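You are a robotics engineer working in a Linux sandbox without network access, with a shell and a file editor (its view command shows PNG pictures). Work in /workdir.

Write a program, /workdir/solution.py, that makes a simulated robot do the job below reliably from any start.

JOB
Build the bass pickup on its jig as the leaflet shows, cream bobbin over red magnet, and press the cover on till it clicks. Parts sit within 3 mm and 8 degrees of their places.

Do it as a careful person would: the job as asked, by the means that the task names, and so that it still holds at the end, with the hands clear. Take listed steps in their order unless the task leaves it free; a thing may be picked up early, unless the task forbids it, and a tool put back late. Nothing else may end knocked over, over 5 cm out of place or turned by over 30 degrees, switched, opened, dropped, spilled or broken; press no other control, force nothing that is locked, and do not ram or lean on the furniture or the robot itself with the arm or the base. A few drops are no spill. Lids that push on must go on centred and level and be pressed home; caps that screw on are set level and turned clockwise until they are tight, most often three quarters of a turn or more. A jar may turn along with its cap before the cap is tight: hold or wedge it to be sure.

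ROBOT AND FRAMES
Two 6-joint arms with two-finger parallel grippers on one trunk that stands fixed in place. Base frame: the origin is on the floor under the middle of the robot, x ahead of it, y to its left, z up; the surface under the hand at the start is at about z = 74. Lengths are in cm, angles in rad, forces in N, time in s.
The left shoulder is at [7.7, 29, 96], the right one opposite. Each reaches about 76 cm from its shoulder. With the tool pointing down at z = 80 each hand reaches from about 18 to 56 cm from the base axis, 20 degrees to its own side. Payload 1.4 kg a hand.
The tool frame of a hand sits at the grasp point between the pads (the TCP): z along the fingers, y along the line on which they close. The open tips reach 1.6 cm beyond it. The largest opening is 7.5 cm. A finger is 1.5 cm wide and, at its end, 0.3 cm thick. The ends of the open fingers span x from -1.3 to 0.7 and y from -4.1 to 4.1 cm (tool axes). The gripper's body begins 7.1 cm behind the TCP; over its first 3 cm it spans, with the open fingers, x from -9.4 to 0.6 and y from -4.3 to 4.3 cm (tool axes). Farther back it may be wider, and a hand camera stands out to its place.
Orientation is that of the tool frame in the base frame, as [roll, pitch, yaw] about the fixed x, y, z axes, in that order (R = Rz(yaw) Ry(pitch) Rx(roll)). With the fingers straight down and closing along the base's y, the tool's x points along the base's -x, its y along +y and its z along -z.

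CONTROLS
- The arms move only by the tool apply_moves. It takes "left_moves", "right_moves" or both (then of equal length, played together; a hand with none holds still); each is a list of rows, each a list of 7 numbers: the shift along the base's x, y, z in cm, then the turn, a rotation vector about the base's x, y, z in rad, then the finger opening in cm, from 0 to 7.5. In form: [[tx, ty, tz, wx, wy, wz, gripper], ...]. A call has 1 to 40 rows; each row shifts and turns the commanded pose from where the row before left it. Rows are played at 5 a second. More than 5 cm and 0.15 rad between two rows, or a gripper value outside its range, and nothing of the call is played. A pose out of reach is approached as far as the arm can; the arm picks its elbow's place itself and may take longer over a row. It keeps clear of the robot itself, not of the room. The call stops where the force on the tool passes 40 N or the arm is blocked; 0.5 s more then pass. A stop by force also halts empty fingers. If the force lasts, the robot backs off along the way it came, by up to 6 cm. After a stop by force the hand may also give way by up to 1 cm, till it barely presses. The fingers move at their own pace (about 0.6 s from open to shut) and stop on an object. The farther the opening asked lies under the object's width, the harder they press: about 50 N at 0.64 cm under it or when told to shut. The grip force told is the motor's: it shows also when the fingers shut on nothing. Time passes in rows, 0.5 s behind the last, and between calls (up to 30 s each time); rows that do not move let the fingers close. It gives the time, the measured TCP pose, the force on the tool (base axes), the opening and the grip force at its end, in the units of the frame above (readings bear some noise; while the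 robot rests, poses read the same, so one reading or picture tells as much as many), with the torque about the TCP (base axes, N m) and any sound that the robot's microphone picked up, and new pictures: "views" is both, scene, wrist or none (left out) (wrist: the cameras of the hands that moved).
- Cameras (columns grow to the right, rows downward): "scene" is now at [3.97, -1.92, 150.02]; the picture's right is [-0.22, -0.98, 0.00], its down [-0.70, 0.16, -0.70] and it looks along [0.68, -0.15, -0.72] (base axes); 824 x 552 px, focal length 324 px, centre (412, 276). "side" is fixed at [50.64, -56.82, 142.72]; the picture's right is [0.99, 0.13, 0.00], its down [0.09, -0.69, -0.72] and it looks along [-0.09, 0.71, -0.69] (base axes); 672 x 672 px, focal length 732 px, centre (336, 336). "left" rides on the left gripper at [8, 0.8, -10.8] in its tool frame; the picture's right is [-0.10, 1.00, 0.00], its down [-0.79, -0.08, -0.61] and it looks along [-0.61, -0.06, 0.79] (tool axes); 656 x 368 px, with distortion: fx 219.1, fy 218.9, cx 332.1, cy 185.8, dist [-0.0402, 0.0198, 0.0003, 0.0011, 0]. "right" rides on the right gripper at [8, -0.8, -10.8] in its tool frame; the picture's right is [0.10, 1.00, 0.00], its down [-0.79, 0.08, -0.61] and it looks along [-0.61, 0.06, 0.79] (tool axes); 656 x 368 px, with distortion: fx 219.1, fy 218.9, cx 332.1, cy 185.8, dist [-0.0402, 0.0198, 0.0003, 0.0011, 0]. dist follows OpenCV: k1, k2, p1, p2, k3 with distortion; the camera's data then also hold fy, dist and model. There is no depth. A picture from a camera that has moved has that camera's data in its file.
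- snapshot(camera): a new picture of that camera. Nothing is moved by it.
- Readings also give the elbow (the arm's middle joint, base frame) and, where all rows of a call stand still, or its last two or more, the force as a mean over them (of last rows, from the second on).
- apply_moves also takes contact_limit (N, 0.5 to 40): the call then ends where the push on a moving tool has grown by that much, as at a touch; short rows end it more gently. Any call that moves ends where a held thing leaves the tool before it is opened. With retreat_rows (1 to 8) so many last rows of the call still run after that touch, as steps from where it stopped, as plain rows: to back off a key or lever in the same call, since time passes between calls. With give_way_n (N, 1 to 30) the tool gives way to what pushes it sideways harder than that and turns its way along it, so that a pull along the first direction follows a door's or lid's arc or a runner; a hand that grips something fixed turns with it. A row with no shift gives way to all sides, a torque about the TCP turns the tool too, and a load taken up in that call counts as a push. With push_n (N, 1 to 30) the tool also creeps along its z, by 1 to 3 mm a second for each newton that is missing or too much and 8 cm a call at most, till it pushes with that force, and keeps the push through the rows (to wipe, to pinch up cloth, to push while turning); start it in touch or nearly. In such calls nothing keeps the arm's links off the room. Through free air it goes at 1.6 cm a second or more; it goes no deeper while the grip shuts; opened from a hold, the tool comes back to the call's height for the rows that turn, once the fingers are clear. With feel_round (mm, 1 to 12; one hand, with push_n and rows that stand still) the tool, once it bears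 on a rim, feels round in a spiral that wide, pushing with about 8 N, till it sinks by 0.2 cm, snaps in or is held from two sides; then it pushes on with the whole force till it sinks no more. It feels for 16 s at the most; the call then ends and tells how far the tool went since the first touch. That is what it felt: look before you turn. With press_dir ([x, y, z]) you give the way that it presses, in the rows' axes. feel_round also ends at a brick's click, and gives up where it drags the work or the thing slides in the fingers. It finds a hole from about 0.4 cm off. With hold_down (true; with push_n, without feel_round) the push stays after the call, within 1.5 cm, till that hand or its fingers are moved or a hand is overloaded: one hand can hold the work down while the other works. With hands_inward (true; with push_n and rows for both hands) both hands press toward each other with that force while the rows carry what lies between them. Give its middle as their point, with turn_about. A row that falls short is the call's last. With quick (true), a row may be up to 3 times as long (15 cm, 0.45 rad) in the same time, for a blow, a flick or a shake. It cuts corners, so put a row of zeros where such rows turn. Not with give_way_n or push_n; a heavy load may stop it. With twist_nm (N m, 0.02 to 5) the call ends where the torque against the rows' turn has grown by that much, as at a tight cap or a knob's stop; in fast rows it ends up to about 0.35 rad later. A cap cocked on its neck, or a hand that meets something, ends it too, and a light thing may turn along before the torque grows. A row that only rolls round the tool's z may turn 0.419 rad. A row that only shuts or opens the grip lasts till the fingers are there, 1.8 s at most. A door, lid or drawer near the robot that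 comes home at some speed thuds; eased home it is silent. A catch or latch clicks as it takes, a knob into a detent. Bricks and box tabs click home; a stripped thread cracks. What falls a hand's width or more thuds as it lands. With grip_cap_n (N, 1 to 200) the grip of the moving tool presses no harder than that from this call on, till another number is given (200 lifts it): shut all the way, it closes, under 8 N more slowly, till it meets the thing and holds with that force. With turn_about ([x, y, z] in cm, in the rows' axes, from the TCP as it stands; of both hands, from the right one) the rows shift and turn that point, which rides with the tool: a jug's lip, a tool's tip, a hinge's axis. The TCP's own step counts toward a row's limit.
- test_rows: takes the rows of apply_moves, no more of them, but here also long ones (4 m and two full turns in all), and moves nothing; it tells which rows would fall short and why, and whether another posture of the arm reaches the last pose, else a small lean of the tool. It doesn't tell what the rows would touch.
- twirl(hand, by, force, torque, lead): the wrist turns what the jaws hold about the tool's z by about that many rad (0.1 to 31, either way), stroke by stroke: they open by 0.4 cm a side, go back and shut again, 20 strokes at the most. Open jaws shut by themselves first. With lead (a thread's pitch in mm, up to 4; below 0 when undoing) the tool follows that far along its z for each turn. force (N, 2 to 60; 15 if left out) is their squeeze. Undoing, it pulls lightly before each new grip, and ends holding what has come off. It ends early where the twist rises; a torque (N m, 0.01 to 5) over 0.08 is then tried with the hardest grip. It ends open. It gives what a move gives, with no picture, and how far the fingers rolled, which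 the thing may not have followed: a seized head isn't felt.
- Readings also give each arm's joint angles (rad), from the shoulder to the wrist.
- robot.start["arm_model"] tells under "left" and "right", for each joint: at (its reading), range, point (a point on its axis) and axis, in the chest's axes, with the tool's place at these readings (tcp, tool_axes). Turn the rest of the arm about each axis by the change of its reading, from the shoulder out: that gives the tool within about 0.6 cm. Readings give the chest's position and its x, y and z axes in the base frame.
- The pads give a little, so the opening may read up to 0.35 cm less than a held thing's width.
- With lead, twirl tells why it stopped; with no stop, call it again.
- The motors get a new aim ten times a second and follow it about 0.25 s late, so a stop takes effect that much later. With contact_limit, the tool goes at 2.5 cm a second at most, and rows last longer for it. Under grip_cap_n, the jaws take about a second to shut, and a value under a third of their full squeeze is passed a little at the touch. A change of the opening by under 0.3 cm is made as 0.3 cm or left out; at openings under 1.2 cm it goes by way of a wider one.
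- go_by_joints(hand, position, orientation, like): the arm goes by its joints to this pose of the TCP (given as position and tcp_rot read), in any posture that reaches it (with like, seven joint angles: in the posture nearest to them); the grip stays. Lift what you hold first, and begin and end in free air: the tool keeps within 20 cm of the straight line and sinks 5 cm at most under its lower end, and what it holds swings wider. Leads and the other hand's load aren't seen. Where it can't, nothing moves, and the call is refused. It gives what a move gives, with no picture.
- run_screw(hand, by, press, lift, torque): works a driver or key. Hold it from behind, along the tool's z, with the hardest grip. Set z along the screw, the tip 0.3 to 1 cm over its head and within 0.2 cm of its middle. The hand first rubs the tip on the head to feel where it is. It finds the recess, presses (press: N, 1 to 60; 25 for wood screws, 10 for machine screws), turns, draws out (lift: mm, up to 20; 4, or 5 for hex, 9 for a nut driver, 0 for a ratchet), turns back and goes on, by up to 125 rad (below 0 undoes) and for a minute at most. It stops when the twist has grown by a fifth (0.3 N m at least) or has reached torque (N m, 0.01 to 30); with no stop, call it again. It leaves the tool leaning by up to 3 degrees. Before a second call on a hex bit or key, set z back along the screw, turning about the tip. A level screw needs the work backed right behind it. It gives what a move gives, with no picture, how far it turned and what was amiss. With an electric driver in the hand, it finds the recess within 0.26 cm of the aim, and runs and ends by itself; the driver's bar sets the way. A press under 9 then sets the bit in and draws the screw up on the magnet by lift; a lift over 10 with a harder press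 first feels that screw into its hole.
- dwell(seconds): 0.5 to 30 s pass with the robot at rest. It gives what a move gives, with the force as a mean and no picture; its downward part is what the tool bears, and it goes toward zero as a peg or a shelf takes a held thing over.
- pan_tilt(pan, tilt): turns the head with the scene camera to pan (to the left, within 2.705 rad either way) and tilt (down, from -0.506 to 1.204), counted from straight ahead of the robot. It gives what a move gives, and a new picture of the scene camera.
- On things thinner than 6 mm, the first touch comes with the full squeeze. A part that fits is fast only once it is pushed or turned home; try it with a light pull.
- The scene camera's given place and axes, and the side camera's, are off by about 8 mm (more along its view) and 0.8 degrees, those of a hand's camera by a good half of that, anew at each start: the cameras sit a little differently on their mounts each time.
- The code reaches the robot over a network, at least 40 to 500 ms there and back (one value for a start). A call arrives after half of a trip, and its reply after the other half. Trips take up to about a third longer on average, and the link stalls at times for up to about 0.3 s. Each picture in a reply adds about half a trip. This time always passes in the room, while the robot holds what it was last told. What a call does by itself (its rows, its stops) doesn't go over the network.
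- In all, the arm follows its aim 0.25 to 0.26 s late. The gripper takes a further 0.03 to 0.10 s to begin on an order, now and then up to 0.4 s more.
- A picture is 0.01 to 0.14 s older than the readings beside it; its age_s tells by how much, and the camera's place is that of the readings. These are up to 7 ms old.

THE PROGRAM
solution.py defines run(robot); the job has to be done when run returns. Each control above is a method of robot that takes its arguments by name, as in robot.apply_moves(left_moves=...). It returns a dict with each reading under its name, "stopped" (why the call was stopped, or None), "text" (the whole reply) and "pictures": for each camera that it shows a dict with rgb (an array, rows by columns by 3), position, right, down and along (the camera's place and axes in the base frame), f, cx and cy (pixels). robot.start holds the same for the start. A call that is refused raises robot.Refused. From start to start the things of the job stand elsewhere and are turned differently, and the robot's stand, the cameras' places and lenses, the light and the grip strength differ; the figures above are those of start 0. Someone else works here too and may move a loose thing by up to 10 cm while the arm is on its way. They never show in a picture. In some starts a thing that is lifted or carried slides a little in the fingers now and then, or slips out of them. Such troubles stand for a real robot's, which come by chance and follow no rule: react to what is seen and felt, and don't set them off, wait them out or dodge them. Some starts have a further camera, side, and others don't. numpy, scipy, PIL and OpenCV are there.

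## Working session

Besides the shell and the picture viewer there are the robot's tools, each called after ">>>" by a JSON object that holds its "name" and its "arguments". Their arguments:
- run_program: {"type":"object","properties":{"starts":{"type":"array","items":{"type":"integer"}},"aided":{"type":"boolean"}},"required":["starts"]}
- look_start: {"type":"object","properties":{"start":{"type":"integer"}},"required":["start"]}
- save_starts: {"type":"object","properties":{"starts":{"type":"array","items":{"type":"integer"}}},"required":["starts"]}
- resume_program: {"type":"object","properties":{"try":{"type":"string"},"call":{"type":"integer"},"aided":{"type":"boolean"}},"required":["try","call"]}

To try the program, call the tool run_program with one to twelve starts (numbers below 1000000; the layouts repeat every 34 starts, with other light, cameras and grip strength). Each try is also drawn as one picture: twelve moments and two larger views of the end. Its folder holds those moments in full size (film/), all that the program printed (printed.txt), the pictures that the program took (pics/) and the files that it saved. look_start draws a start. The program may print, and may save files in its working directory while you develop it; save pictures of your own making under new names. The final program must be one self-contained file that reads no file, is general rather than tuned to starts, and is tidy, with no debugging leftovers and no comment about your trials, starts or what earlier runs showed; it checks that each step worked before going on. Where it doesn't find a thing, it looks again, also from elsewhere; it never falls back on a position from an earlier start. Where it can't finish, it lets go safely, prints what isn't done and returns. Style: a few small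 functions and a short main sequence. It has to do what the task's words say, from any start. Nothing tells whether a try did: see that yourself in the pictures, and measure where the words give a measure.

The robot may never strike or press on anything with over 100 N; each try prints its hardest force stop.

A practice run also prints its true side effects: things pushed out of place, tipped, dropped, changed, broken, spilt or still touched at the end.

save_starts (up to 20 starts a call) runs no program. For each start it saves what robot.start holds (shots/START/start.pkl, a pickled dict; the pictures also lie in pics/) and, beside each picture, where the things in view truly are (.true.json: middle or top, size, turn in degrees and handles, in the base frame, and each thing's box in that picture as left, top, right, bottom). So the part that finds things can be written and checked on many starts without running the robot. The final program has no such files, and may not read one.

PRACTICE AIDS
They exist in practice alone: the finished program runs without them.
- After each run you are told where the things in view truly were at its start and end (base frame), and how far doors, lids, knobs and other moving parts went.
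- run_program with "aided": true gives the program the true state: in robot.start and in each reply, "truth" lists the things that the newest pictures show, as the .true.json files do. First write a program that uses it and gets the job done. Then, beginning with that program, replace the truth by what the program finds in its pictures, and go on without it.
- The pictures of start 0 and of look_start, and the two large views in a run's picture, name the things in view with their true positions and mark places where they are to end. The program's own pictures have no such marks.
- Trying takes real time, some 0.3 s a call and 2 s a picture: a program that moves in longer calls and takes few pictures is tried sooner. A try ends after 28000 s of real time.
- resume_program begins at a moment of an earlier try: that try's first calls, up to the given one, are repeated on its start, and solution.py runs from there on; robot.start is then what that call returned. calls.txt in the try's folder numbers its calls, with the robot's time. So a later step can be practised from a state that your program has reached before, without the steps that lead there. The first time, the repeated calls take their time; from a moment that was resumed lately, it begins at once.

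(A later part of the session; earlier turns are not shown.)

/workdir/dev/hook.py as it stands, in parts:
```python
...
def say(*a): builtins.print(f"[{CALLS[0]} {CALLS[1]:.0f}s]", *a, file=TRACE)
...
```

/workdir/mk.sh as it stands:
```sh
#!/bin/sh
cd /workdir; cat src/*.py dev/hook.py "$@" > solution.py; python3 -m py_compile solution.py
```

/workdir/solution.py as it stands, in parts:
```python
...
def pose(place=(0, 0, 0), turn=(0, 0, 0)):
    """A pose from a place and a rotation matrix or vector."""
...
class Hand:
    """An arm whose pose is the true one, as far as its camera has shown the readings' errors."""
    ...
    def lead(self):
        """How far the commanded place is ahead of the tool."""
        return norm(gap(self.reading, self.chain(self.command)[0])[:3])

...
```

>>> {"name": "run_program", "arguments": {"starts": [200,201,202,203,204,205,206,207,208,209,210,211]}}

```text
start 200: the program ran to its end; ended at 1069 s after 408 calls; force stops 0; side effects: none; picture: runs/036_start200/film.png
truly, at the start (base frame, cm): brass base plate middle [44.0, 14.2, 76.0], turned -90.0 degrees; red bar magnet middle [44.3, 3.4, 74.3], turned -82.0 degrees; cream bobbin middle [38.0, 0.7, 74.6], turned -81.0 degrees; blue bar magnet middle [49.0, 18.6, 74.3], turned -91.0 degrees; black bobbin middle [37.5, -9.7, 74.6], turned -53.0 degrees; pole piece middle [48.6, -14.1, 75.5], turned -86.0 degrees; pole piece middle [48.6, -17.9, 75.5], turned -90.0 degrees; pole piece middle [52.2, -14.1, 75.5], turned -90.0 degrees; pole piece middle [52.2, -17.9, 75.5], turned -90.0 degrees; pole piece middle [55.8, -14.1, 75.5], turned -90.0 degrees; pole piece middle [55.8, -17.9, 75.5], turned -90.0 degrees; pole piece middle [59.4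, -14.1, 75.5], turned -90.0 degrees; pole piece middle [59.4, -17.9, 75.5], turned -90.0 degrees; bass pickup cover middle [66.9, 15.9, 75.0], turned -59.0 degrees; thumb nut middle [42.1, 27.9, 89.7], turned -90.0 degrees; rectifier valve middle [42.1, 32.0, 82.6], turned -90.0 degrees
truly, at the end (base frame, cm): brass base plate middle [53.5, -1.0, 76.8], turned -90.0 degrees; red bar magnet middle [52.4, -1.0, 76.5], turned -90.0 degrees; cream bobbin middle [52.4, -1.0, 77.4], turned -90.0 degrees; blue bar magnet middle [54.6, -1.1, 76.5], turned 90.0 degrees; black bobbin middle [54.5, -1.0, 77.4], turned 90.0 degrees; pole piece middle [54.6, 0.0, 77.7], turned -85.0 degrees; pole piece middle [54.5, 1.9, 77.7], turned -91.0 degrees; pole piece middle [54.6, -3.9, 77.7], turned -90.0 degrees; pole piece middle [54.6, -2.0, 77.7], turned -91.0 degrees; pole piece middle [52.4, 0.0, 77.7], turned -93.0 degrees; pole piece middle [52.4, 1.9, 77.7], turned -93.0 degrees; pole piece middle [52.4, -3.9, 77.7], turned -89.0 degrees; pole piece middle [52.4, -2.0, 77.7], turned -90.0 degrees; bass pickup cover middle [53.5, -1.0, 77.3], turned -90.0 degrees; thumb nut middle [42.1, 27.9, 89.7], turned -90.0 degrees; valve cage middle [42.1, 38.0, 86.0], turned -90.0 degrees
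truly, parts that move: amplifier tone knob turns from -135 (shut) to 135 (open) degrees: -135 at the start, -135 to -135 on the way, -135 at the end
The pickup is built and its cover has clicked.

start 201: the program ran to its end; ended at 1161 s after 406 calls; force stops 0; side effects: none; picture: runs/036_start201/film.png
truly, at the start (base frame, cm): brass base plate middle [44.0, 14.2, 76.0], turned -90.0 degrees; red bar magnet middle [49.3, 16.3, 74.3], turned -98.0 degrees; cream bobbin middle [42.1, -0.8, 74.6], turned -122.0 degrees; blue bar magnet middle [56.8, 16.3, 74.3], turned -93.0 degrees; black bobbin middle [43.1, -16.7, 74.6], turned -95.0 degrees; pole piece middle [48.6, -14.1, 75.5], turned -90.0 degrees; pole piece middle [48.6, -17.9, 75.5], turned -90.0 degrees; pole piece middle [52.2, -14.1, 75.5], turned -90.0 degrees; pole piece middle [52.2, -17.9, 75.5], turned -90.0 degrees; pole piece middle [55.8, -14.1, 75.5], turned -90.0 degrees; pole piece middle [55.8, -17.9, 75.5], turned -90.0 degrees; pole piece middle [59.4, -14.1, 75.5], turned -90.0 degrees; pole piece middle [59.4, -17.9, 75.5], turned -90.0 degrees; bass pickup cover middle [67.5, 14.1, 75.0], turned -101.0 degrees; thumb nut middle [42.1, 48.1, 89.7], turned -90.0 degrees; valve cage middle [42.1, 38.0, 86.0], turned -90.0 degrees
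truly, at the end (base frame, cm): brass base plate middle [53.5, -1.0, 76.8], turned -90.0 degrees; red bar magnet middle [52.4, -1.1, 76.5], turned 90.0 degrees; cream bobbin middle [52.4, -1.0, 77.4], turned -90.0 degrees; blue bar magnet middle [54.6, -1.1, 76.5], turned -90.0 degrees; black bobbin middle [54.6, -1.0, 77.4], turned -90.0 degrees; pole piece middle [54.6, -0.1, 77.7], turned -88.0 degrees; pole piece middle [54.6, 1.9, 77.7], turned -92.0 degrees; pole piece middle [54.5, -4.0, 77.7], turned -91.0 degrees; pole piece middle [54.6, -2.0, 77.7], turned -91.0 degrees; pole piece middle [52.4, -0.1, 77.7], turned -89.0 degrees; pole piece middle [52.4, 1.9, 77.7], turned -90.0 degrees; pole piece middle [52.4, -4.0, 77.7], turned -90.0 degrees; pole piece middle [52.4, -2.0, 77.7], turned -89.0 degrees; bass pickup cover middle [53.5, -1.0, 77.3], turned -90.0 degrees; thumb nut middle [42.1, 27.9, 89.7], turned -90.0 degrees; valve cage middle [42.1, 38.0, 86.0], turned -90.0 degrees
truly, parts that move: amplifier tone knob turns from -135 (shut) to 135 (open) degrees: -135 at the start, -135 to -135 on the way, -135 at the end
black bobbin: it is not where it was seen; trying again
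The pickup is built and its cover has clicked.

start 202: the program ran to its end; ended at 1289 s after 471 calls; force stops 0; side effects: none; picture: runs/036_start202/film.png
truly, at the start (base frame, cm): brass base plate middle [44.0, 14.2, 76.0], turned -90.0 degrees; red bar magnet middle [50.0, 14.9, 75.0], turned -103.0 degrees; cream bobbin middle [37.9, -1.2, 74.6], turned -74.0 degrees; blue bar magnet middle [55.1, 14.2, 75.2], turned -90.0 degrees; black bobbin middle [45.0, -10.1, 74.6], turned -94.0 degrees; pole piece middle [48.6, -14.1, 75.5], turned -90.0 degrees; pole piece middle [48.6, -17.9, 75.5], turned -90.0 degrees; pole piece middle [52.2, -14.1, 75.5], turned -90.0 degrees; pole piece middle [52.2, -17.9, 75.5], turned -90.0 degrees; pole piece middle [55.8, -14.1, 75.5], turned -90.0 degrees; pole piece middle [55.8, -17.9, 75.5], turned -90.0 degrees; pole piece middle [59.4, -14.1, 75.5], turned -90.0 degrees; pole piece middle [59.4, -17.9, 75.5], turned -90.0 degrees; bass pickup cover middle [62.2, 18.1, 75.0], turned -102.0 degrees; thumb nut middle [42.1, 27.9, 89.7], turned -90.0 degrees; rectifier valve middle [42.1, 32.0, 82.6], turned -90.0 degrees
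truly, at the end (base frame, cm): brass base plate middle [53.5, -1.0, 76.8], turned -90.0 degrees; red bar magnet middle [52.4, -1.0, 76.5], turned -90.0 degrees; cream bobbin middle [52.4, -1.0, 77.4], turned -90.0 degrees; blue bar magnet middle [54.5, -1.1, 76.5], turned -90.0 degrees; black bobbin middle [54.5, -1.0, 77.4], turned -90.0 degrees; pole piece middle [54.6, 0.0, 77.7], turned -88.0 degrees; pole piece middle [54.6, 1.9, 77.7], turned -90.0 degrees; pole piece middle [54.6, -3.9, 77.7], turned -90.0 degrees; pole piece middle [54.6, -2.0, 77.7], turned -88.0 degrees; pole piece middle [52.4, 0.0, 77.7], turned -93.0 degrees; pole piece middle [52.4, 1.9, 77.7], turned -92.0 degrees; pole piece middle [52.4, -3.9, 77.7], turned -91.0 degrees; pole piece middle [52.4, -2.0, 77.7], turned -91.0 degrees; bass pickup cover middle [53.5, -1.0, 77.3], turned -90.0 degrees; thumb nut middle [42.1, 27.9, 89.7], turned -90.0 degrees; valve cage middle [42.1, 38.0, 86.0], turned -90.0 degrees
truly, parts that move: amplifier tone knob turns from -135 (shut) to 135 (open) degrees: -135 at the start, -135 to -135 on the way, -135 at the end
The pickup is built and its cover has clicked.

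start 203: the program ran to its end; ended at 1185 s after 422 calls; force stops 0; side effects: none; picture: runs/036_start203/film.png
truly, at the start (base frame, cm): brass base plate middle [44.0, 14.2, 76.0], turned -90.0 degrees; red bar magnet middle [50.8, 14.6, 75.2], turned -91.0 degrees; cream bobbin middle [43.5, 0.4, 74.6], turned -113.0 degrees; blue bar magnet middle [56.6, 17.9, 74.3], turned -85.0 degrees; black bobbin middle [40.8, -14.0, 74.6], turned -54.0 degrees; pole piece middle [48.6, -14.1, 75.5], turned -90.0 degrees; pole piece middle [48.6, -17.9, 75.5], turned -90.0 degrees; pole piece middle [52.2, -14.1, 75.5], turned -90.0 degrees; pole piece middle [52.2, -17.9, 75.5], turned -90.0 degrees; pole piece middle [55.8, -14.1, 75.5], turned -90.0 degrees; pole piece middle [55.8, -17.9, 75.5], turned -90.0 degrees; pole piece middle [59.4, -14.1, 75.5], turned -90.0 degrees; pole piece middle [59.4, -17.9, 75.5], turned -90.0 degrees; bass pickup cover middle [62.7, 9.0, 75.0], turned -89.0 degrees; thumb nut middle [42.1, 27.9, 89.7], turned -90.0 degrees; rectifier valve middle [42.1, 32.0, 82.6], turned -90.0 degrees
truly, at the end (base frame, cm): brass base plate middle [53.5, -1.0, 76.8], turned -90.0 degrees; cream bobbin middle [52.4, -1.0, 77.4], turned -90.0 degrees; blue bar magnet middle [54.6, -1.1, 76.5], turned -90.0 degrees; black bobbin middle [54.6, -1.0, 77.4], turned 90.0 degrees; pole piece middle [54.6, -0.1, 77.7], turned -91.0 degrees; pole piece middle [54.6, 1.9, 77.7], turned -91.0 degrees; pole piece middle [54.6, -4.0, 77.7], turned -92.0 degrees; pole piece middle [54.6, -2.0, 77.7], turned -91.0 degrees; pole piece middle [52.4, -0.1, 77.7], turned -89.0 degrees; pole piece middle [52.4, 1.9, 77.7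], turned -90.0 degrees; pole piece middle [52.4, -4.0, 77.7], turned -90.0 degrees; pole piece middle [52.4, -2.0, 77.7], turned -90.0 degrees; bass pickup cover middle [53.5, -1.0, 77.3], turned -90.0 degrees; thumb nut middle [42.1, 27.9, 89.7], turned -90.0 degrees; valve cage middle [42.1, 38.0, 86.0], turned -90.0 degrees; new valve middle [42.1, 38.0, 83.1], turned -90.0 degrees
truly, parts that move: amplifier tone knob turns from -135 (shut) to 135 (open) degrees: -135 at the start, -135 to -135 on the way, -135 at the end
red magnet: it is not where it was seen; trying again
The pickup is built and its cover has clicked.

start 204: the program ran to its end; ended at 986 s after 399 calls; force stops 0; side effects: none; picture: runs/036_start204/film.png
truly, at the start (base frame, cm): brass base plate middle [44.0, 14.2, 76.0], turned -90.0 degrees; red bar magnet middle [49.1, 15.8, 74.3], turned -86.0 degrees; cream bobbin middle [41.9, 0.9, 74.6], turned -107.0 degrees; blue bar magnet middle [56.3, 18.0, 74.5], turned -84.0 degrees; black bobbin middle [39.3, -10.3, 74.6], turned -103.0 degrees; pole piece middle [48.6, -14.1, 75.5], turned -90.0 degrees; pole piece middle [48.6, -17.9, 75.5], turned -90.0 degrees; pole piece middle [52.2, -14.1, 75.5], turned -90.0 degrees; pole piece middle [52.2, -17.9, 75.5], turned -90.0 degrees; pole piece middle [55.8, -14.1, 75.5], turned -90.0 degrees; pole piece middle [55.8, -17.9, 75.5], turned -90.0 degrees; pole piece middle [59.4, -14.1, 75.5], turned -90.0 degrees; pole piece middle [59.4, -17.9, 75.5], turned -90.0 degrees; bass pickup cover middle [63.1, 11.3, 75.0], turned -88.0 degrees; thumb nut middle [42.1, 27.9, 89.7], turned -90.0 degrees; flannel middle [35.5, -53.4, 76.0], its own corners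 [[31.9, -41.4, 74.2], [35.3, -52.5, 74.1], [46.6, -61.9, 75.8], [30.9, -51.9, 74.2]], 24% lying open
truly, at the end (base frame, cm): brass base plate middle [53.5, -1.0, 76.8], turned -90.0 degrees; red bar magnet middle [52.4, -1.1, 76.5], turned -90.0 degrees; cream bobbin middle [52.4, -1.0, 77.4], turned -90.0 degrees; blue bar magnet middle [54.7, -1.1, 76.5], turned -90.0 degrees; black bobbin middle [54.6, -1.1, 77.4], turned -90.0 degrees; pole piece middle [54.7, -0.1, 77.7], turned -92.0 degrees; pole piece middle [54.7, 1.8, 77.7], turned -93.0 degrees; pole piece middle [54.6, -4.0, 77.7], turned -91.0 degrees; pole piece middle [54.7, -2.0, 77.7], turned -93.0 degrees; pole piece middle [52.5, -0.1, 77.7], turned -90.0 degrees; pole piece middle [52.5, 1.9, 77.7], turned -92.0 degrees; pole piece middle [52.4, -4.0, 77.7], turned -91.0 degrees; pole piece middle [52.4, -2.1, 77.7], turned -91.0 degrees; bass pickup cover middle [53.5, -1.0, 77.3], turned -90.0 degrees; thumb nut middle [42.1, 27.9, 89.7], turned -90.0 degrees; valve cage middle [42.1, 38.0, 86.0], turned -90.0 degrees
truly, parts that move: amplifier tone knob turns from -135 (shut) to 135 (open) degrees: -135 at the start, -135 to -135 on the way, -135 at the end
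cover: stopped in row 7 (left hand): the held thing left the tool; the commanded pose is now the measured one; trying again
The pickup is built and its cover has clicked.

start 205: the program ran to its end; ended at 1008 s after 412 calls; force stops 0; side effects: none; picture: runs/036_start205/film.png
truly, at the start (base frame, cm): brass base plate middle [44.0, 14.2, 76.0], turned -90.0 degrees; red bar magnet middle [48.9, 18.0, 74.3], turned -83.0 degrees; cream bobbin middle [40.3, -1.1, 74.6], turned -67.0 degrees; blue bar magnet middle [55.0, 13.8, 75.2], turned -92.0 degrees; black bobbin middle [34.2, -2.1, 74.6], turned -94.0 degrees; pole piece middle [48.6, -14.1, 75.5], turned -90.0 degrees; pole piece middle [48.6, -17.9, 75.5], turned -90.0 degrees; pole piece middle [52.2, -14.1, 75.5], turned -90.0 degrees; pole piece middle [52.2, -17.9, 75.5], turned -90.0 degrees; pole piece middle [55.8, -14.1, 75.5], turned -90.0 degrees; pole piece middle [55.8, -17.9, 75.5], turned -90.0 degrees; pole piece middle [59.4, -14.1, 75.5], turned -90.0 degrees; pole piece middle [59.4, -17.9, 75.5], turned -90.0 degrees; bass pickup cover middle [60.4, 12.7, 75.0], turned -88.0 degrees; thumb nut middle [42.1, 27.9, 89.7], turned -90.0 degrees; rectifier valve middle [42.1, 32.0, 82.6], turned -90.0 degrees
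truly, at the end (base frame, cm): brass base plate middle [53.5, -1.0, 76.8], turned -90.0 degrees; red bar magnet middle [52.4, -0.9, 76.5], turned -90.0 degrees; cream bobbin middle [52.4, -1.0, 77.4], turned -90.0 degrees; blue bar magnet middle [54.6, -1.1, 76.5], turned -90.0 degrees; black bobbin middle [54.5, -1.0, 77.4], turned -90.0 degrees; pole piece middle [54.5, 0.0, 77.7], turned -91.0 degrees; pole piece middle [54.5, 1.9, 77.7], turned -91.0 degrees; pole piece middle [54.5, -3.9, 77.7], turned -90.0 degrees; pole piece middle [54.5, -2.0, 77.7], turned -91.0 degrees; pole piece middle [52.4, 0.0, 77.7], turned -91.0 degrees; pole piece middle [52.4, 1.9, 77.7], turned -90.0 degrees; pole piece middle [52.3, -3.9, 77.7], turned -90.0 degrees; pole piece middle [52.4, -2.0, 77.7], turned -90.0 degrees; bass pickup cover middle [53.5, -1.0, 77.3], turned -90.0 degrees; thumb nut middle [42.1, 27.9, 89.7], turned -90.0 degrees; valve cage middle [42.1, 38.0, 86.0], turned -90.0 degrees
truly, parts that move: amplifier tone knob turns from -135 (shut) to 135 (open) degrees: -135 at the start, -135 to -135 on the way, -135 at the end
The pickup is built and its cover has clicked.

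start 206: the program ran to its end; ended at 1209 s after 469 calls; force stops 0; side effects: none; picture: runs/036_start206/film.png
truly, at the start (base frame, cm): brass base plate middle [44.0, 14.2, 76.0], turned -90.0 degrees; red bar magnet middle [49.2, 16.3, 74.3], turned -95.0 degrees; cream bobbin middle [38.5, -0.5, 74.6], turned -112.0 degrees; blue bar magnet middle [55.3, 13.8, 75.2], turned -92.0 degrees; black bobbin middle [44.7, -8.1, 74.6], turned -81.0 degrees; pole piece middle [48.6, -14.1, 75.5], turned -90.0 degrees; pole piece middle [48.6, -17.9, 75.5], turned -90.0 degrees; pole piece middle [52.2, -14.1, 75.5], turned -90.0 degrees; pole piece middle [52.2, -17.9, 75.5], turned -90.0 degrees; pole piece middle [55.8, -14.1, 75.5], turned -90.0 degrees; pole piece middle [55.8, -17.9, 75.5], turned -90.0 degrees; pole piece middle [59.4, -14.1, 75.5], turned -90.0 degrees; pole piece middle [59.4, -17.9, 75.5], turned -90.0 degrees; bass pickup cover middle [60.7, 15.8, 75.0], turned -97.0 degrees; thumb nut middle [42.1, 48.1, 89.7], turned -90.0 degrees; valve cage middle [42.1, 38.0, 86.0], turned -90.0 degrees
truly, at the end (base frame, cm): brass base plate middle [53.5, -1.0, 76.8], turned -90.0 degrees; red bar magnet middle [52.5, -1.2, 76.5], turned 90.0 degrees; cream bobbin middle [52.5, -1.0, 77.4], turned -90.0 degrees; blue bar magnet middle [54.7, -1.1, 76.5], turned -90.0 degrees; black bobbin middle [54.7, -1.0, 77.4], turned -90.0 degrees; pole piece middle [54.7, -0.1, 77.7], turned -100.0 degrees; pole piece middle [54.7, 1.9, 77.7], turned -91.0 degrees; pole piece middle [54.6, -4.0, 77.7], turned -82.0 degrees; pole piece middle [54.7, -2.0, 77.7], turned -91.0 degrees; pole piece middle [52.5, -0.1, 77.7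], turned -93.0 degrees; pole piece middle [52.5, 1.9, 77.7], turned -90.0 degrees; pole piece middle [52.4, -3.9, 77.7], turned -90.0 degrees; pole piece middle [52.4, -2.0, 77.7], turned -91.0 degrees; bass pickup cover middle [53.5, -1.0, 77.3], turned -90.0 degrees; thumb nut middle [42.1, 27.9, 89.7], turned -90.0 degrees; valve cage middle [42.1, 38.0, 86.0], turned -90.0 degrees
truly, parts that move: amplifier tone knob turns from -135 (shut) to 135 (open) degrees: -135 at the start, -135 to -135 on the way, -135 at the end
pressing the cover: stopped in row 2 (left hand): the arm was blocked (hand on something outside); the commanded pose is now the measured one
pressing the cover: stopped in row 2 (left hand): the arm was blocked (hand on something outside); the commanded pose is now the measured one
pressing the cover: stopped in row 2 (left hand): the arm was blocked (hand on something outside); the commanded pose is now the measured one
The pickup is built and its cover has clicked.

start 207: the program ran to its end; ended at 1061 s after 395 calls; force stops 0; side effects: none; picture: runs/036_start207/film.png
truly, at the start (base frame, cm): brass base plate middle [44.0, 14.2, 76.0], turned -90.0 degrees; red bar magnet middle [50.4, 14.6, 75.2], turned -86.0 degrees; cream bobbin middle [41.0, 0.3, 74.6], turned -102.0 degrees; blue bar magnet middle [56.4, 13.8, 74.6], turned -90.0 degrees; black bobbin middle [38.6, -11.0, 74.6], turned -70.0 degrees; pole piece middle [48.6, -14.1, 75.5], turned -90.0 degrees; pole piece middle [48.6, -17.9, 75.5], turned -90.0 degrees; pole piece middle [52.2, -14.1, 75.5], turned -90.0 degrees; pole piece middle [52.2, -17.9, 75.5], turned -90.0 degrees; pole piece middle [55.8, -14.1, 75.5], turned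 -81.0 degrees; pole piece middle [55.8, -17.9, 75.5], turned -90.0 degrees; pole piece middle [59.4, -14.1, 75.5], turned -90.0 degrees; pole piece middle [59.4, -17.9, 75.5], turned -90.0 degrees; bass pickup cover middle [61.6, 15.3, 75.0], turned -83.0 degrees; thumb nut middle [42.1, 48.1, 89.7], turned -90.0 degrees; valve cage middle [42.1, 38.0, 86.0], turned -90.0 degrees
truly, at the end (base frame, cm): brass base plate middle [53.5, -1.0, 76.8], turned -90.0 degrees; red bar magnet middle [52.3, -1.0, 76.5], turned 90.0 degrees; cream bobbin middle [52.3, -1.0, 77.4], turned -90.0 degrees; blue bar magnet middle [54.6, -0.9, 76.5], turned -90.0 degrees; black bobbin middle [54.5, -1.0, 77.4], turned -90.0 degrees; pole piece middle [54.6, 0.0, 77.7], turned -90.0 degrees; pole piece middle [54.6, 1.9, 77.7], turned -90.0 degrees; pole piece middle [54.6, -4.0, 77.7], turned -91.0 degrees; pole piece middle [54.6, -2.0, 77.7], turned -93.0 degrees; pole piece middle [52.3, -0.1, 77.7], turned -79.0 degrees; pole piece middle [52.3, 1.9, 77.7], turned -90.0 degrees; pole piece middle [52.3, -4.0, 77.7], turned -90.0 degrees; pole piece middle [52.4, -2.0, 77.7], turned -90.0 degrees; bass pickup cover middle [53.5, -1.0, 77.3], turned -90.0 degrees; thumb nut middle [42.1, 27.9, 89.7], turned -90.0 degrees; valve cage middle [42.1, 38.0, 86.0], turned -90.0 degrees
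truly, parts that move: amplifier tone knob turns from -135 (shut) to 135 (open) degrees: -135 at the start, -135 to -135 on the way, -135 at the end
The pickup is built and its cover has clicked.

start 208: the program ran to its end; ended at 1095 s after 406 calls; force stops 0; side effects: none; picture: runs/036_start208/film.png
truly, at the start (base frame, cm): brass base plate middle [44.0, 14.2, 76.0], turned -90.0 degrees; red bar magnet middle [49.5, 14.2, 74.3], turned -89.0 degrees; cream bobbin middle [42.9, -0.8, 74.6], turned -109.0 degrees; blue bar magnet middle [57.3, 14.1, 74.3], turned -89.0 degrees; black bobbin middle [40.7, -15.3, 74.6], turned -54.0 degrees; pole piece middle [48.6, -14.1, 75.5], turned -90.0 degrees; pole piece middle [48.6, -17.9, 75.5], turned -90.0 degrees; pole piece middle [52.2, -14.1, 75.5], turned -90.0 degrees; pole piece middle [52.2, -17.9, 75.5], turned -90.0 degrees; pole piece middle [55.8, -14.1, 75.5], turned -90.0 degrees; pole piece middle [55.8, -17.9, 75.5], turned -90.0 degrees; pole piece middle [59.4, -14.1, 75.5], turned -90.0 degrees; pole piece middle [59.4, -17.9, 75.5], turned -90.0 degrees; bass pickup cover middle [64.5, 11.4, 75.0], turned -104.0 degrees; thumb nut middle [42.1, 27.9, 89.7], turned -90.0 degrees; flannel middle [35.5, -53.4, 76.0], its own corners [[32.0, -41.4, 74.2], [35.3, -52.5, 74.1], [46.6, -61.9, 75.8], [30.9, -51.8, 74.2]], 24% lying open
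truly, at the end (base frame, cm): brass base plate middle [53.5, -1.0, 76.8], turned -90.0 degrees; red bar magnet middle [52.4, -1.1, 76.5], turned 90.0 degrees; cream bobbin middle [52.4, -1.0, 77.4], turned -90.0 degrees; blue bar magnet middle [54.6, -1.1, 76.5], turned -90.0 degrees; black bobbin middle [54.6, -1.0, 77.4], turned -90.0 degrees; pole piece middle [54.6, -0.1, 77.7], turned -90.0 degrees; pole piece middle [54.6, 1.9, 77.7], turned -92.0 degrees; pole piece middle [54.6, -3.9, 77.7], turned -91.0 degrees; pole piece middle [54.6, -2.0, 77.7], turned -90.0 degrees; pole piece middle [52.4, -0.1, 77.7], turned -90.0 degrees; pole piece middle [52.4, 1.9, 77.7], turned -88.0 degrees; pole piece middle [52.4, -4.0, 77.7], turned -91.0 degrees; pole piece middle [52.4, -2.0, 77.7], turned -91.0 degrees; bass pickup cover middle [53.5, -1.0, 77.3], turned -90.0 degrees; thumb nut middle [42.1, 27.9, 89.7], turned -90.0 degrees; valve cage middle [42.1, 38.0, 86.0], turned -90.0 degrees
truly, parts that move: amplifier tone knob turns from -135 (shut) to 135 (open) degrees: -135 at the start, -135 to -135 on the way, -135 at the end
The pickup is built and its cover has clicked.

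start 209: the program ran to its end; ended at 1438 s after 530 calls; force stops 0; side effects: none; picture: runs/036_start209/film.png
truly, at the start (base frame, cm): brass base plate middle [44.0, 14.2, 76.0], turned -90.0 degrees; red bar magnet middle [50.9, 14.2, 75.2], turned -90.0 degrees; cream bobbin middle [41.0, 0.1, 74.6], turned -99.0 degrees; blue bar magnet middle [55.3, 14.4, 75.2], turned -88.0 degrees; black bobbin middle [40.8, -10.3, 74.6], turned -88.0 degrees; pole piece middle [48.6, -14.1, 75.5], turned -90.0 degrees; pole piece middle [48.6, -17.9, 75.5], turned -90.0 degrees; pole piece middle [52.2, -14.1, 75.5], turned -90.0 degrees; pole piece middle [52.2, -17.9, 75.5], turned -90.0 degrees; pole piece middle [55.8, -14.1, 75.5], turned -90.0 degrees; pole piece middle [55.8, -17.9, 75.5], turned -96.0 degrees; pole piece middle [59.4, -14.1, 75.5], turned -90.0 degrees; pole piece middle [59.4, -17.9, 75.5], turned -90.0 degrees; bass pickup cover middle [61.9, 7.3, 75.0], turned -74.0 degrees; thumb nut middle [42.1, 27.9, 89.7], turned -90.0 degrees; rectifier valve middle [42.1, 32.0, 82.6], turned -90.0 degrees
truly, at the end (base frame, cm): brass base plate middle [53.5, -1.0, 76.8], turned -90.0 degrees; red bar magnet middle [52.4, -1.1, 76.5], turned 91.0 degrees; cream bobbin middle [52.3, -1.0, 77.4], turned -90.0 degrees; blue bar magnet middle [54.6, -1.1, 76.5], turned -90.0 degrees; black bobbin middle [54.5, -1.0, 77.4], turned -90.0 degrees; pole piece middle [54.5, 0.0, 77.7], turned -91.0 degrees; pole piece middle [54.5, 1.9, 77.7], turned -90.0 degrees; pole piece middle [54.6, -3.9, 77.7], turned -91.0 degrees; pole piece middle [54.6, -2.0, 77.7], turned -94.0 degrees; pole piece middle [52.3, 0.0, 77.7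], turned -93.0 degrees; pole piece middle [52.3, 1.9, 77.7], turned -98.0 degrees; pole piece middle [52.3, -3.9, 77.7], turned -89.0 degrees; pole piece middle [52.3, -2.0, 77.7], turned -107.0 degrees; bass pickup cover middle [53.5, -1.0, 77.3], turned -90.0 degrees; thumb nut middle [42.1, 27.9, 89.7], turned -90.0 degrees; valve cage middle [42.1, 38.0, 86.0], turned -90.0 degrees
truly, parts that move: amplifier tone knob turns from -135 (shut) to 135 (open) degrees: -135 at the start, -135 to -135 on the way, -135 at the end
red magnet: it is not where it was seen; trying again
pole: it is not in the hand; trying again
pole: it is not where it was seen; trying again
pole: it is not where it was seen; trying again
pole: stopped in row 3 (right hand): the held thing left the tool; the commanded pose is now the measured one; trying again
pole: it is nowhere to be seen; trying again
pole: it is nowhere to be seen; trying again
pole: it is nowhere to be seen; trying again
pole: it is nowhere to be seen; trying again
pole: it is nowhere to be seen; trying again
pole: it is nowhere to be seen; trying again
pole: stopped in row 3 (right hand): the held thing left the tool; the commanded pose is now the measured one; trying again
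The pickup is built and its cover has clicked.

start 210: the program ran to its end; ended at 1040 s after 400 calls; force stops 0; side effects: none; picture: runs/036_start210/film.png
truly, at the start (base frame, cm): brass base plate middle [44.0, 14.2, 76.0], turned -90.0 degrees; red bar magnet middle [48.3, 13.1, 74.3], turned -86.0 degrees; cream bobbin middle [41.0, 2.4, 74.6], turned -78.0 degrees; blue bar magnet middle [57.2, 12.4, 74.3], turned -92.0 degrees; black bobbin middle [37.2, -9.6, 74.6], turned -76.0 degrees; pole piece middle [48.6, -14.1, 75.5], turned -90.0 degrees; pole piece middle [48.6, -17.9, 75.5], turned -90.0 degrees; pole piece middle [52.2, -14.1, 75.5], turned -90.0 degrees; pole piece middle [52.2, -17.9, 75.5], turned -90.0 degrees; pole piece middle [55.8, -14.1, 75.5], turned -90.0 degrees; pole piece middle [55.8, -17.9, 75.5], turned -90.0 degrees; pole piece middle [59.4, -14.1, 75.5], turned -90.0 degrees; pole piece middle [59.4, -17.9, 75.5], turned -90.0 degrees; bass pickup cover middle [62.3, 15.9, 75.0], turned -88.0 degrees; thumb nut middle [42.1, 27.9, 89.7], turned -90.0 degrees; flannel middle [35.5, -53.4, 76.0], its own corners [[32.0, -41.4, 74.2], [35.3, -52.5, 74.1], [46.6, -61.9, 75.8], [30.9, -51.8, 74.2]], 24% lying open
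truly, at the end (base frame, cm): brass base plate middle [53.5, -1.0, 76.8], turned -90.0 degrees; red bar magnet middle [52.4, -0.9, 76.5], turned 90.0 degrees; cream bobbin middle [52.4, -1.0, 77.4], turned -90.0 degrees; blue bar magnet middle [54.6, -1.1, 76.5], turned -90.0 degrees; black bobbin middle [54.6, -1.0, 77.4], turned -90.0 degrees; pole piece middle [54.6, 0.0, 77.7], turned -91.0 degrees; pole piece middle [54.6, 1.9, 77.7], turned -91.0 degrees; pole piece middle [54.6, -4.0, 77.7], turned -91.0 degrees; pole piece middle [54.6, -2.0, 77.7], turned -91.0 degrees; pole piece middle [52.4, 0.0, 77.7], turned -91.0 degrees; pole piece middle [52.4, 1.9, 77.7], turned -90.0 degrees; pole piece middle [52.3, -3.9, 77.7], turned -91.0 degrees; pole piece middle [52.3, -2.0, 77.7], turned -92.0 degrees; bass pickup cover middle [53.5, -1.0, 77.3], turned -90.0 degrees; thumb nut middle [42.1, 27.9, 89.7], turned -90.0 degrees; valve cage middle [42.1, 38.0, 86.0], turned -90.0 degrees
truly, parts that move: amplifier tone knob turns from -135 (shut) to 135 (open) degrees: -135 at the start, -135 to -135 on the way, -135 at the end
The pickup is built and its cover has clicked.

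start 211: the program ran to its end; ended at 1089 s after 402 calls; force stops 0; side effects: none; picture: runs/036_start211/film.png
truly, at the start (base frame, cm): brass base plate middle [44.0, 14.2, 76.0], turned -90.0 degrees; red bar magnet middle [51.4, 14.3, 75.2], turned -87.0 degrees; cream bobbin middle [38.0, -3.4, 74.6], turned -103.0 degrees; blue bar magnet middle [54.9, 14.3, 75.2], turned -85.0 degrees; black bobbin middle [43.5, -5.9, 74.6], turned -78.0 degrees; pole piece middle [48.6, -14.1, 75.5], turned -90.0 degrees; pole piece middle [48.6, -17.9, 75.5], turned -90.0 degrees; pole piece middle [52.2, -14.1, 75.5], turned -90.0 degrees; pole piece middle [52.2, -17.9, 75.5], turned -90.0 degrees; pole piece middle [55.8, -14.1, 75.5], turned -90.0 degrees; pole piece middle [55.8, -17.9, 75.5], turned -90.0 degrees; pole piece middle [59.4, -14.1, 75.5], turned -90.0 degrees; pole piece middle [59.4, -17.9, 75.5], turned -90.0 degrees; bass pickup cover middle [62.2, 15.0, 75.0], turned -97.0 degrees; thumb nut middle [42.1, 27.9, 89.7], turned -90.0 degrees; flannel middle [35.5, -53.4, 76.0], its own corners [[31.9, -41.4, 74.2], [35.3, -52.5, 74.1], [46.6, -61.9, 75.8], [30.9, -51.9, 74.2]], 24% lying open
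truly, at the end (base frame, cm): brass base plate middle [53.5, -1.0, 76.8], turned -90.0 degrees; red bar magnet middle [52.4, -1.1, 76.5], turned 90.0 degrees; cream bobbin middle [52.4, -1.0, 77.4], turned -90.0 degrees; blue bar magnet middle [54.6, -0.9, 76.5], turned 91.0 degrees; black bobbin middle [54.6, -1.0, 77.4], turned -91.0 degrees; pole piece middle [54.6, 0.0, 77.7], turned -101.0 degrees; pole piece middle [54.7, 1.9, 77.7], turned -103.0 degrees; pole piece middle [54.6, -3.9, 77.7], turned -90.0 degrees; pole piece middle [54.6, -2.0, 77.7], turned -103.0 degrees; pole piece middle [52.4, 0.0, 77.7], turned -91.0 degrees; pole piece middle [52.5, 1.9, 77.7], turned -90.0 degrees; pole piece middle [52.4, -3.9, 77.7], turned -91.0 degrees; pole piece middle [52.4, -2.0, 77.7], turned -90.0 degrees; bass pickup cover middle [53.5, -1.0, 77.3], turned -92.0 degrees; thumb nut middle [42.1, 27.9, 89.7], turned -90.0 degrees; valve cage middle [42.1, 38.0, 86.0], turned -90.0 degrees
truly, parts that move: amplifier tone knob turns from -135 (shut) to 135 (open) degrees: -135 at the start, -135 to -135 on the way, -135 at the end
The pickup is built and its cover has clicked.
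```

```bash
cd /workdir; ls runs/036_start203/pics | grep png | tr '\n' ' ' | cut -c1-1500; echo; ls runs/036_start203/film; tail -42 runs/036_start206/calls.txt | tr '\n' ';'
```

```text
000_left.png 000_right.png 000_scene.png 000_side.png 006_scene.png 007_right.png 009_right.png 010_right.png 015_left.png 016_left.png 018_left.png 021_left.png 025_right.png 028_right.png 034_right.png 035_right.png 038_right.png 040_right.png 045_right.png 048_right.png 054_left.png 056_left.png 057_left.png 060_left.png 068_left.png 069_left.png 078_left.png 081_left.png 084_right.png 089_right.png 092_right.png 093_right.png 095_right.png 099_right.png 100_right.png 103_right.png 104_right.png 105_right.png 106_right.png 108_right.png 109_right.png 110_right.png 111_right.png 113_right.png 116_right.png 124_right.png 127_right.png 128_right.png 130_right.png 134_right.png 135_right.png 137_right.png 138_right.png 140_right.png 141_right.png 142_right.png 143_right.png 148_right.png 150_right.png 155_left.png 157_left.png 158_left.png 160_left.png 165_left.png 166_left.png 174_left.png 176_left.png 180_right.png 182_right.png 185_right.png 186_right.png 189_right.png 190_right.png 194_right.png 196_right.png 198_right.png 200_right.png 202_right.png 205_right.png 206_right.png 208_right.png 210_right.png 214_right.png 216_right.png 218_right.png 219_right.png 222_right.png 227_right.png 228_right.png 231_right.png 232_right.png 236_right.png 238_right.png 240_right.png 242_right.png 245_right.png 246_right.png 248_right.png 251_right.png 252_right.png 254_right.png 255_right.png 257_right.png 258_right.png 259_right.png 260_right.png 264_right.png 266_right.png 268_right.

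00_0s.png
01_45s.png
02_86s.png
03_132s.png
04_195s.png
05_274s.png
06_422s.png
07_586s.png
08_768s.png
09_901s.png
10_1059s.png
11_1185s.png
428 1141.0 s apply_moves;429 1144.1 s apply_moves;430 1146.7 s apply_moves;431 1147.8 s apply_moves;432 1149.0 s apply_moves;433 1150.1 s apply_moves;434 1151.3 s apply_moves;435 1152.4 s apply_moves;436 1153.6 s apply_moves;437 1154.7 s apply_moves;438 1155.8 s apply_moves;439 1157.0 s apply_moves;440 1158.2 s apply_moves;441 1159.3 s apply_moves;442 1160.5 s apply_moves;443 1161.6 s apply_moves;444 1163.2 s apply_moves;445 1165.3 s apply_moves;446 1166.3 s go_by_joints;447 1170.2 s apply_moves;448 1171.1 s apply_moves;449 1175.1 s apply_moves;450 1178.5 s apply_moves;451 1181.7 s apply_moves;452 1184.3 s apply_moves;453 1185.4 s apply_moves;454 1186.6 s apply_moves;455 1187.7 s apply_moves;456 1188.9 s apply_moves;457 1190.0 s apply_moves;458 1191.2 s apply_moves;459 1192.3 s apply_moves;460 1193.5 s apply_moves;461 1194.6 s apply_moves;462 1196.0 s apply_moves;463 1197.1 s apply_moves;464 1198.3 s apply_moves;465 1199.9 s apply_moves;466 1202.1 s apply_moves;467 1203.0 s go_by_joints;468 1208.3 s apply_moves;469 1209.3 s go_by_joints;
```

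View /workdir/runs/036_start203/film.png

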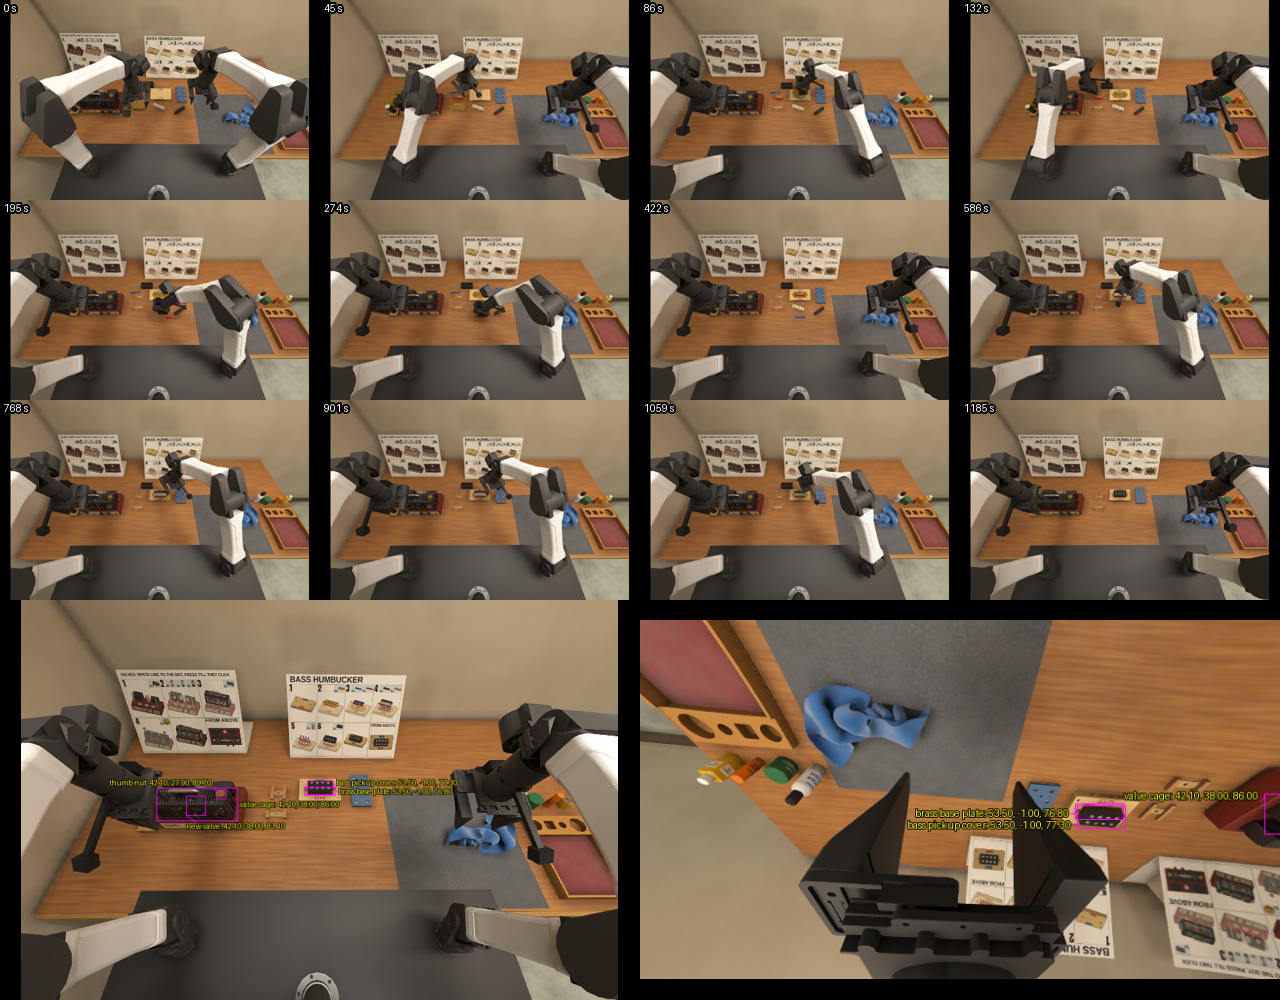

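```bash
cd /workdir && python3 - <<'E'
import cv2,numpy as np,glob
ims=[]
for n in ('148_right','150_right','196_right','214_right','218_right','236_right'):
    im=cv2.imread(f'runs/036_start203/pics/{n}.png');cv2.putText(im,n,(3,14),0,.5,(0,255,0),1);ims.append(im)
cv2.imwrite('m0.png',np.vstack([np.hstack(ims[i:i+2]) for i in (0,2,4)]))
E
```

```text
(no output)
```

View /workdir/m0.png

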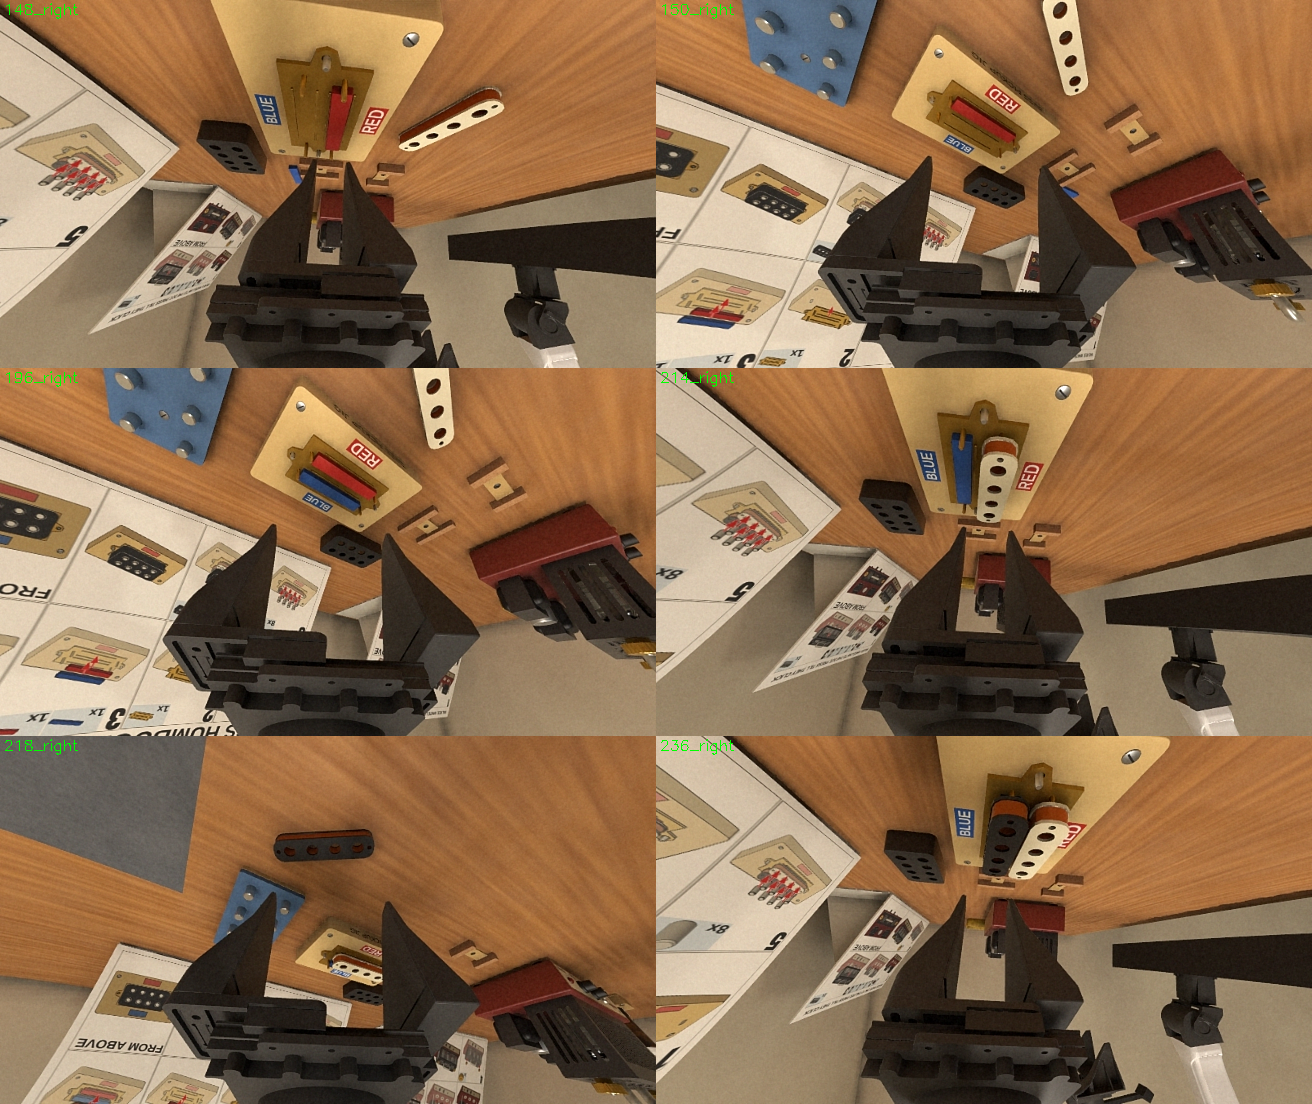

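```bash
cd /workdir && cp solution.py /tmp/solution_036.py; grep -h "press cover\|press MISHAP" runs/03[12345]_start*/trace.txt | sed 's/.*press//' | sort | awk '{printf "%s; ", $0}' | cut -c1-3000; echo
cat >> dev/hook.py <<'E'
_play = Hand.play
def play(H, path, *a, **k):
    try: _play(H, path, *a, **k)
    finally:
        if len(path) == 2 and H.grip == 0 and H.lead() > 1.5:
            say("   push", H.side[0], H.reply[H.side + "_wrist_force"], round(float(H.lead()), 1), ((H.command - H.q) * 1e3).round(), H.pose[:3, 3].round(2), np.degrees(H.q).round())
Hand.play = play
E
./mk.sh
```

```text
 MISHAP stopped in row 1 (left hand): the arm was blocked (hand on something outside); the commanded pose is now the measured one;  MISHAP stopped in row 2 (left hand): the arm was blocked (hand on something outside); the commanded pose is now the measured one;  cover (True, ('l', 18.0, 9.8));  cover (True, ('l', 18.3, 9.3));  cover (True, ('l', 18.7, 9.9));  cover (True, ('l', 18.9, 10.5));  cover (True, ('l', 18.9, 11.0));  cover (True, ('l', 18.9, 9.8));  cover (True, ('l', 18.9, 9.9));  cover (True, ('l', 19.0, 9.6));  cover (True, ('l', 19.1, 8.1));  cover (True, ('l', 19.4, 10.9));  cover (True, ('l', 19.7, 10.6));  cover (True, ('l', 19.9, 10.5));  cover (True, ('l', 20.1, 10.3));  cover (True, ('l', 20.5, 10.3));  cover (True, ('l', 20.5, 11.2));  cover (True, ('l', 20.6, 10.3));  cover (True, ('l', 20.6, 11.0));  cover (True, ('l', 20.7, 10.4));  cover (True, ('l', 20.7, 10.4));  cover (True, ('l', 20.7, 10.7));  cover (True, ('l', 20.8, 11.1));  cover (True, ('l', 20.9, 10.7));  cover (True, ('l', 20.9, 10.8));  cover (True, ('l', 21.0, 10.9));  cover (True, ('l', 21.0, 9.8));  cover (True, ('l', 21.1, 10.3));  cover (True, ('l', 21.1, 9.8));  cover (True, ('l', 21.4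, 10.4));  cover (True, ('l', 21.5, 10.3));  cover (True, ('l', 21.5, 11.2));  cover (True, ('l', 21.7, 10.6));  cover (True, ('l', 21.9, 10.2));  cover (True, ('l', 22.0, 10.2));  cover (True, ('l', 22.0, 10.7));  cover (True, ('l', 22.2, 11.2));  cover (True, ('l', 22.2, 11.4));  cover (True, ('l', 22.2, 11.7));  cover (True, ('l', 22.3, 9.1));  cover (True, ('l', 22.5, 10.5));  cover (True, ('l', 22.7, 10.8));  cover (True, ('l', 22.7, 11.3));  cover (True, ('l', 22.7, 12.5));  cover (True, ('l', 22.8, 12.1));  cover (True, ('l', 22.9, 11.2));  cover (True, ('l', 23.2, 11.2));  cover (True, ('l', 23.2, 11.6));  cover (True, ('l', 23.3, 11.2));  cover (True, ('l', 24.1, 11.2));  cover (True, ('r', 20.9, 10.0)); 
```

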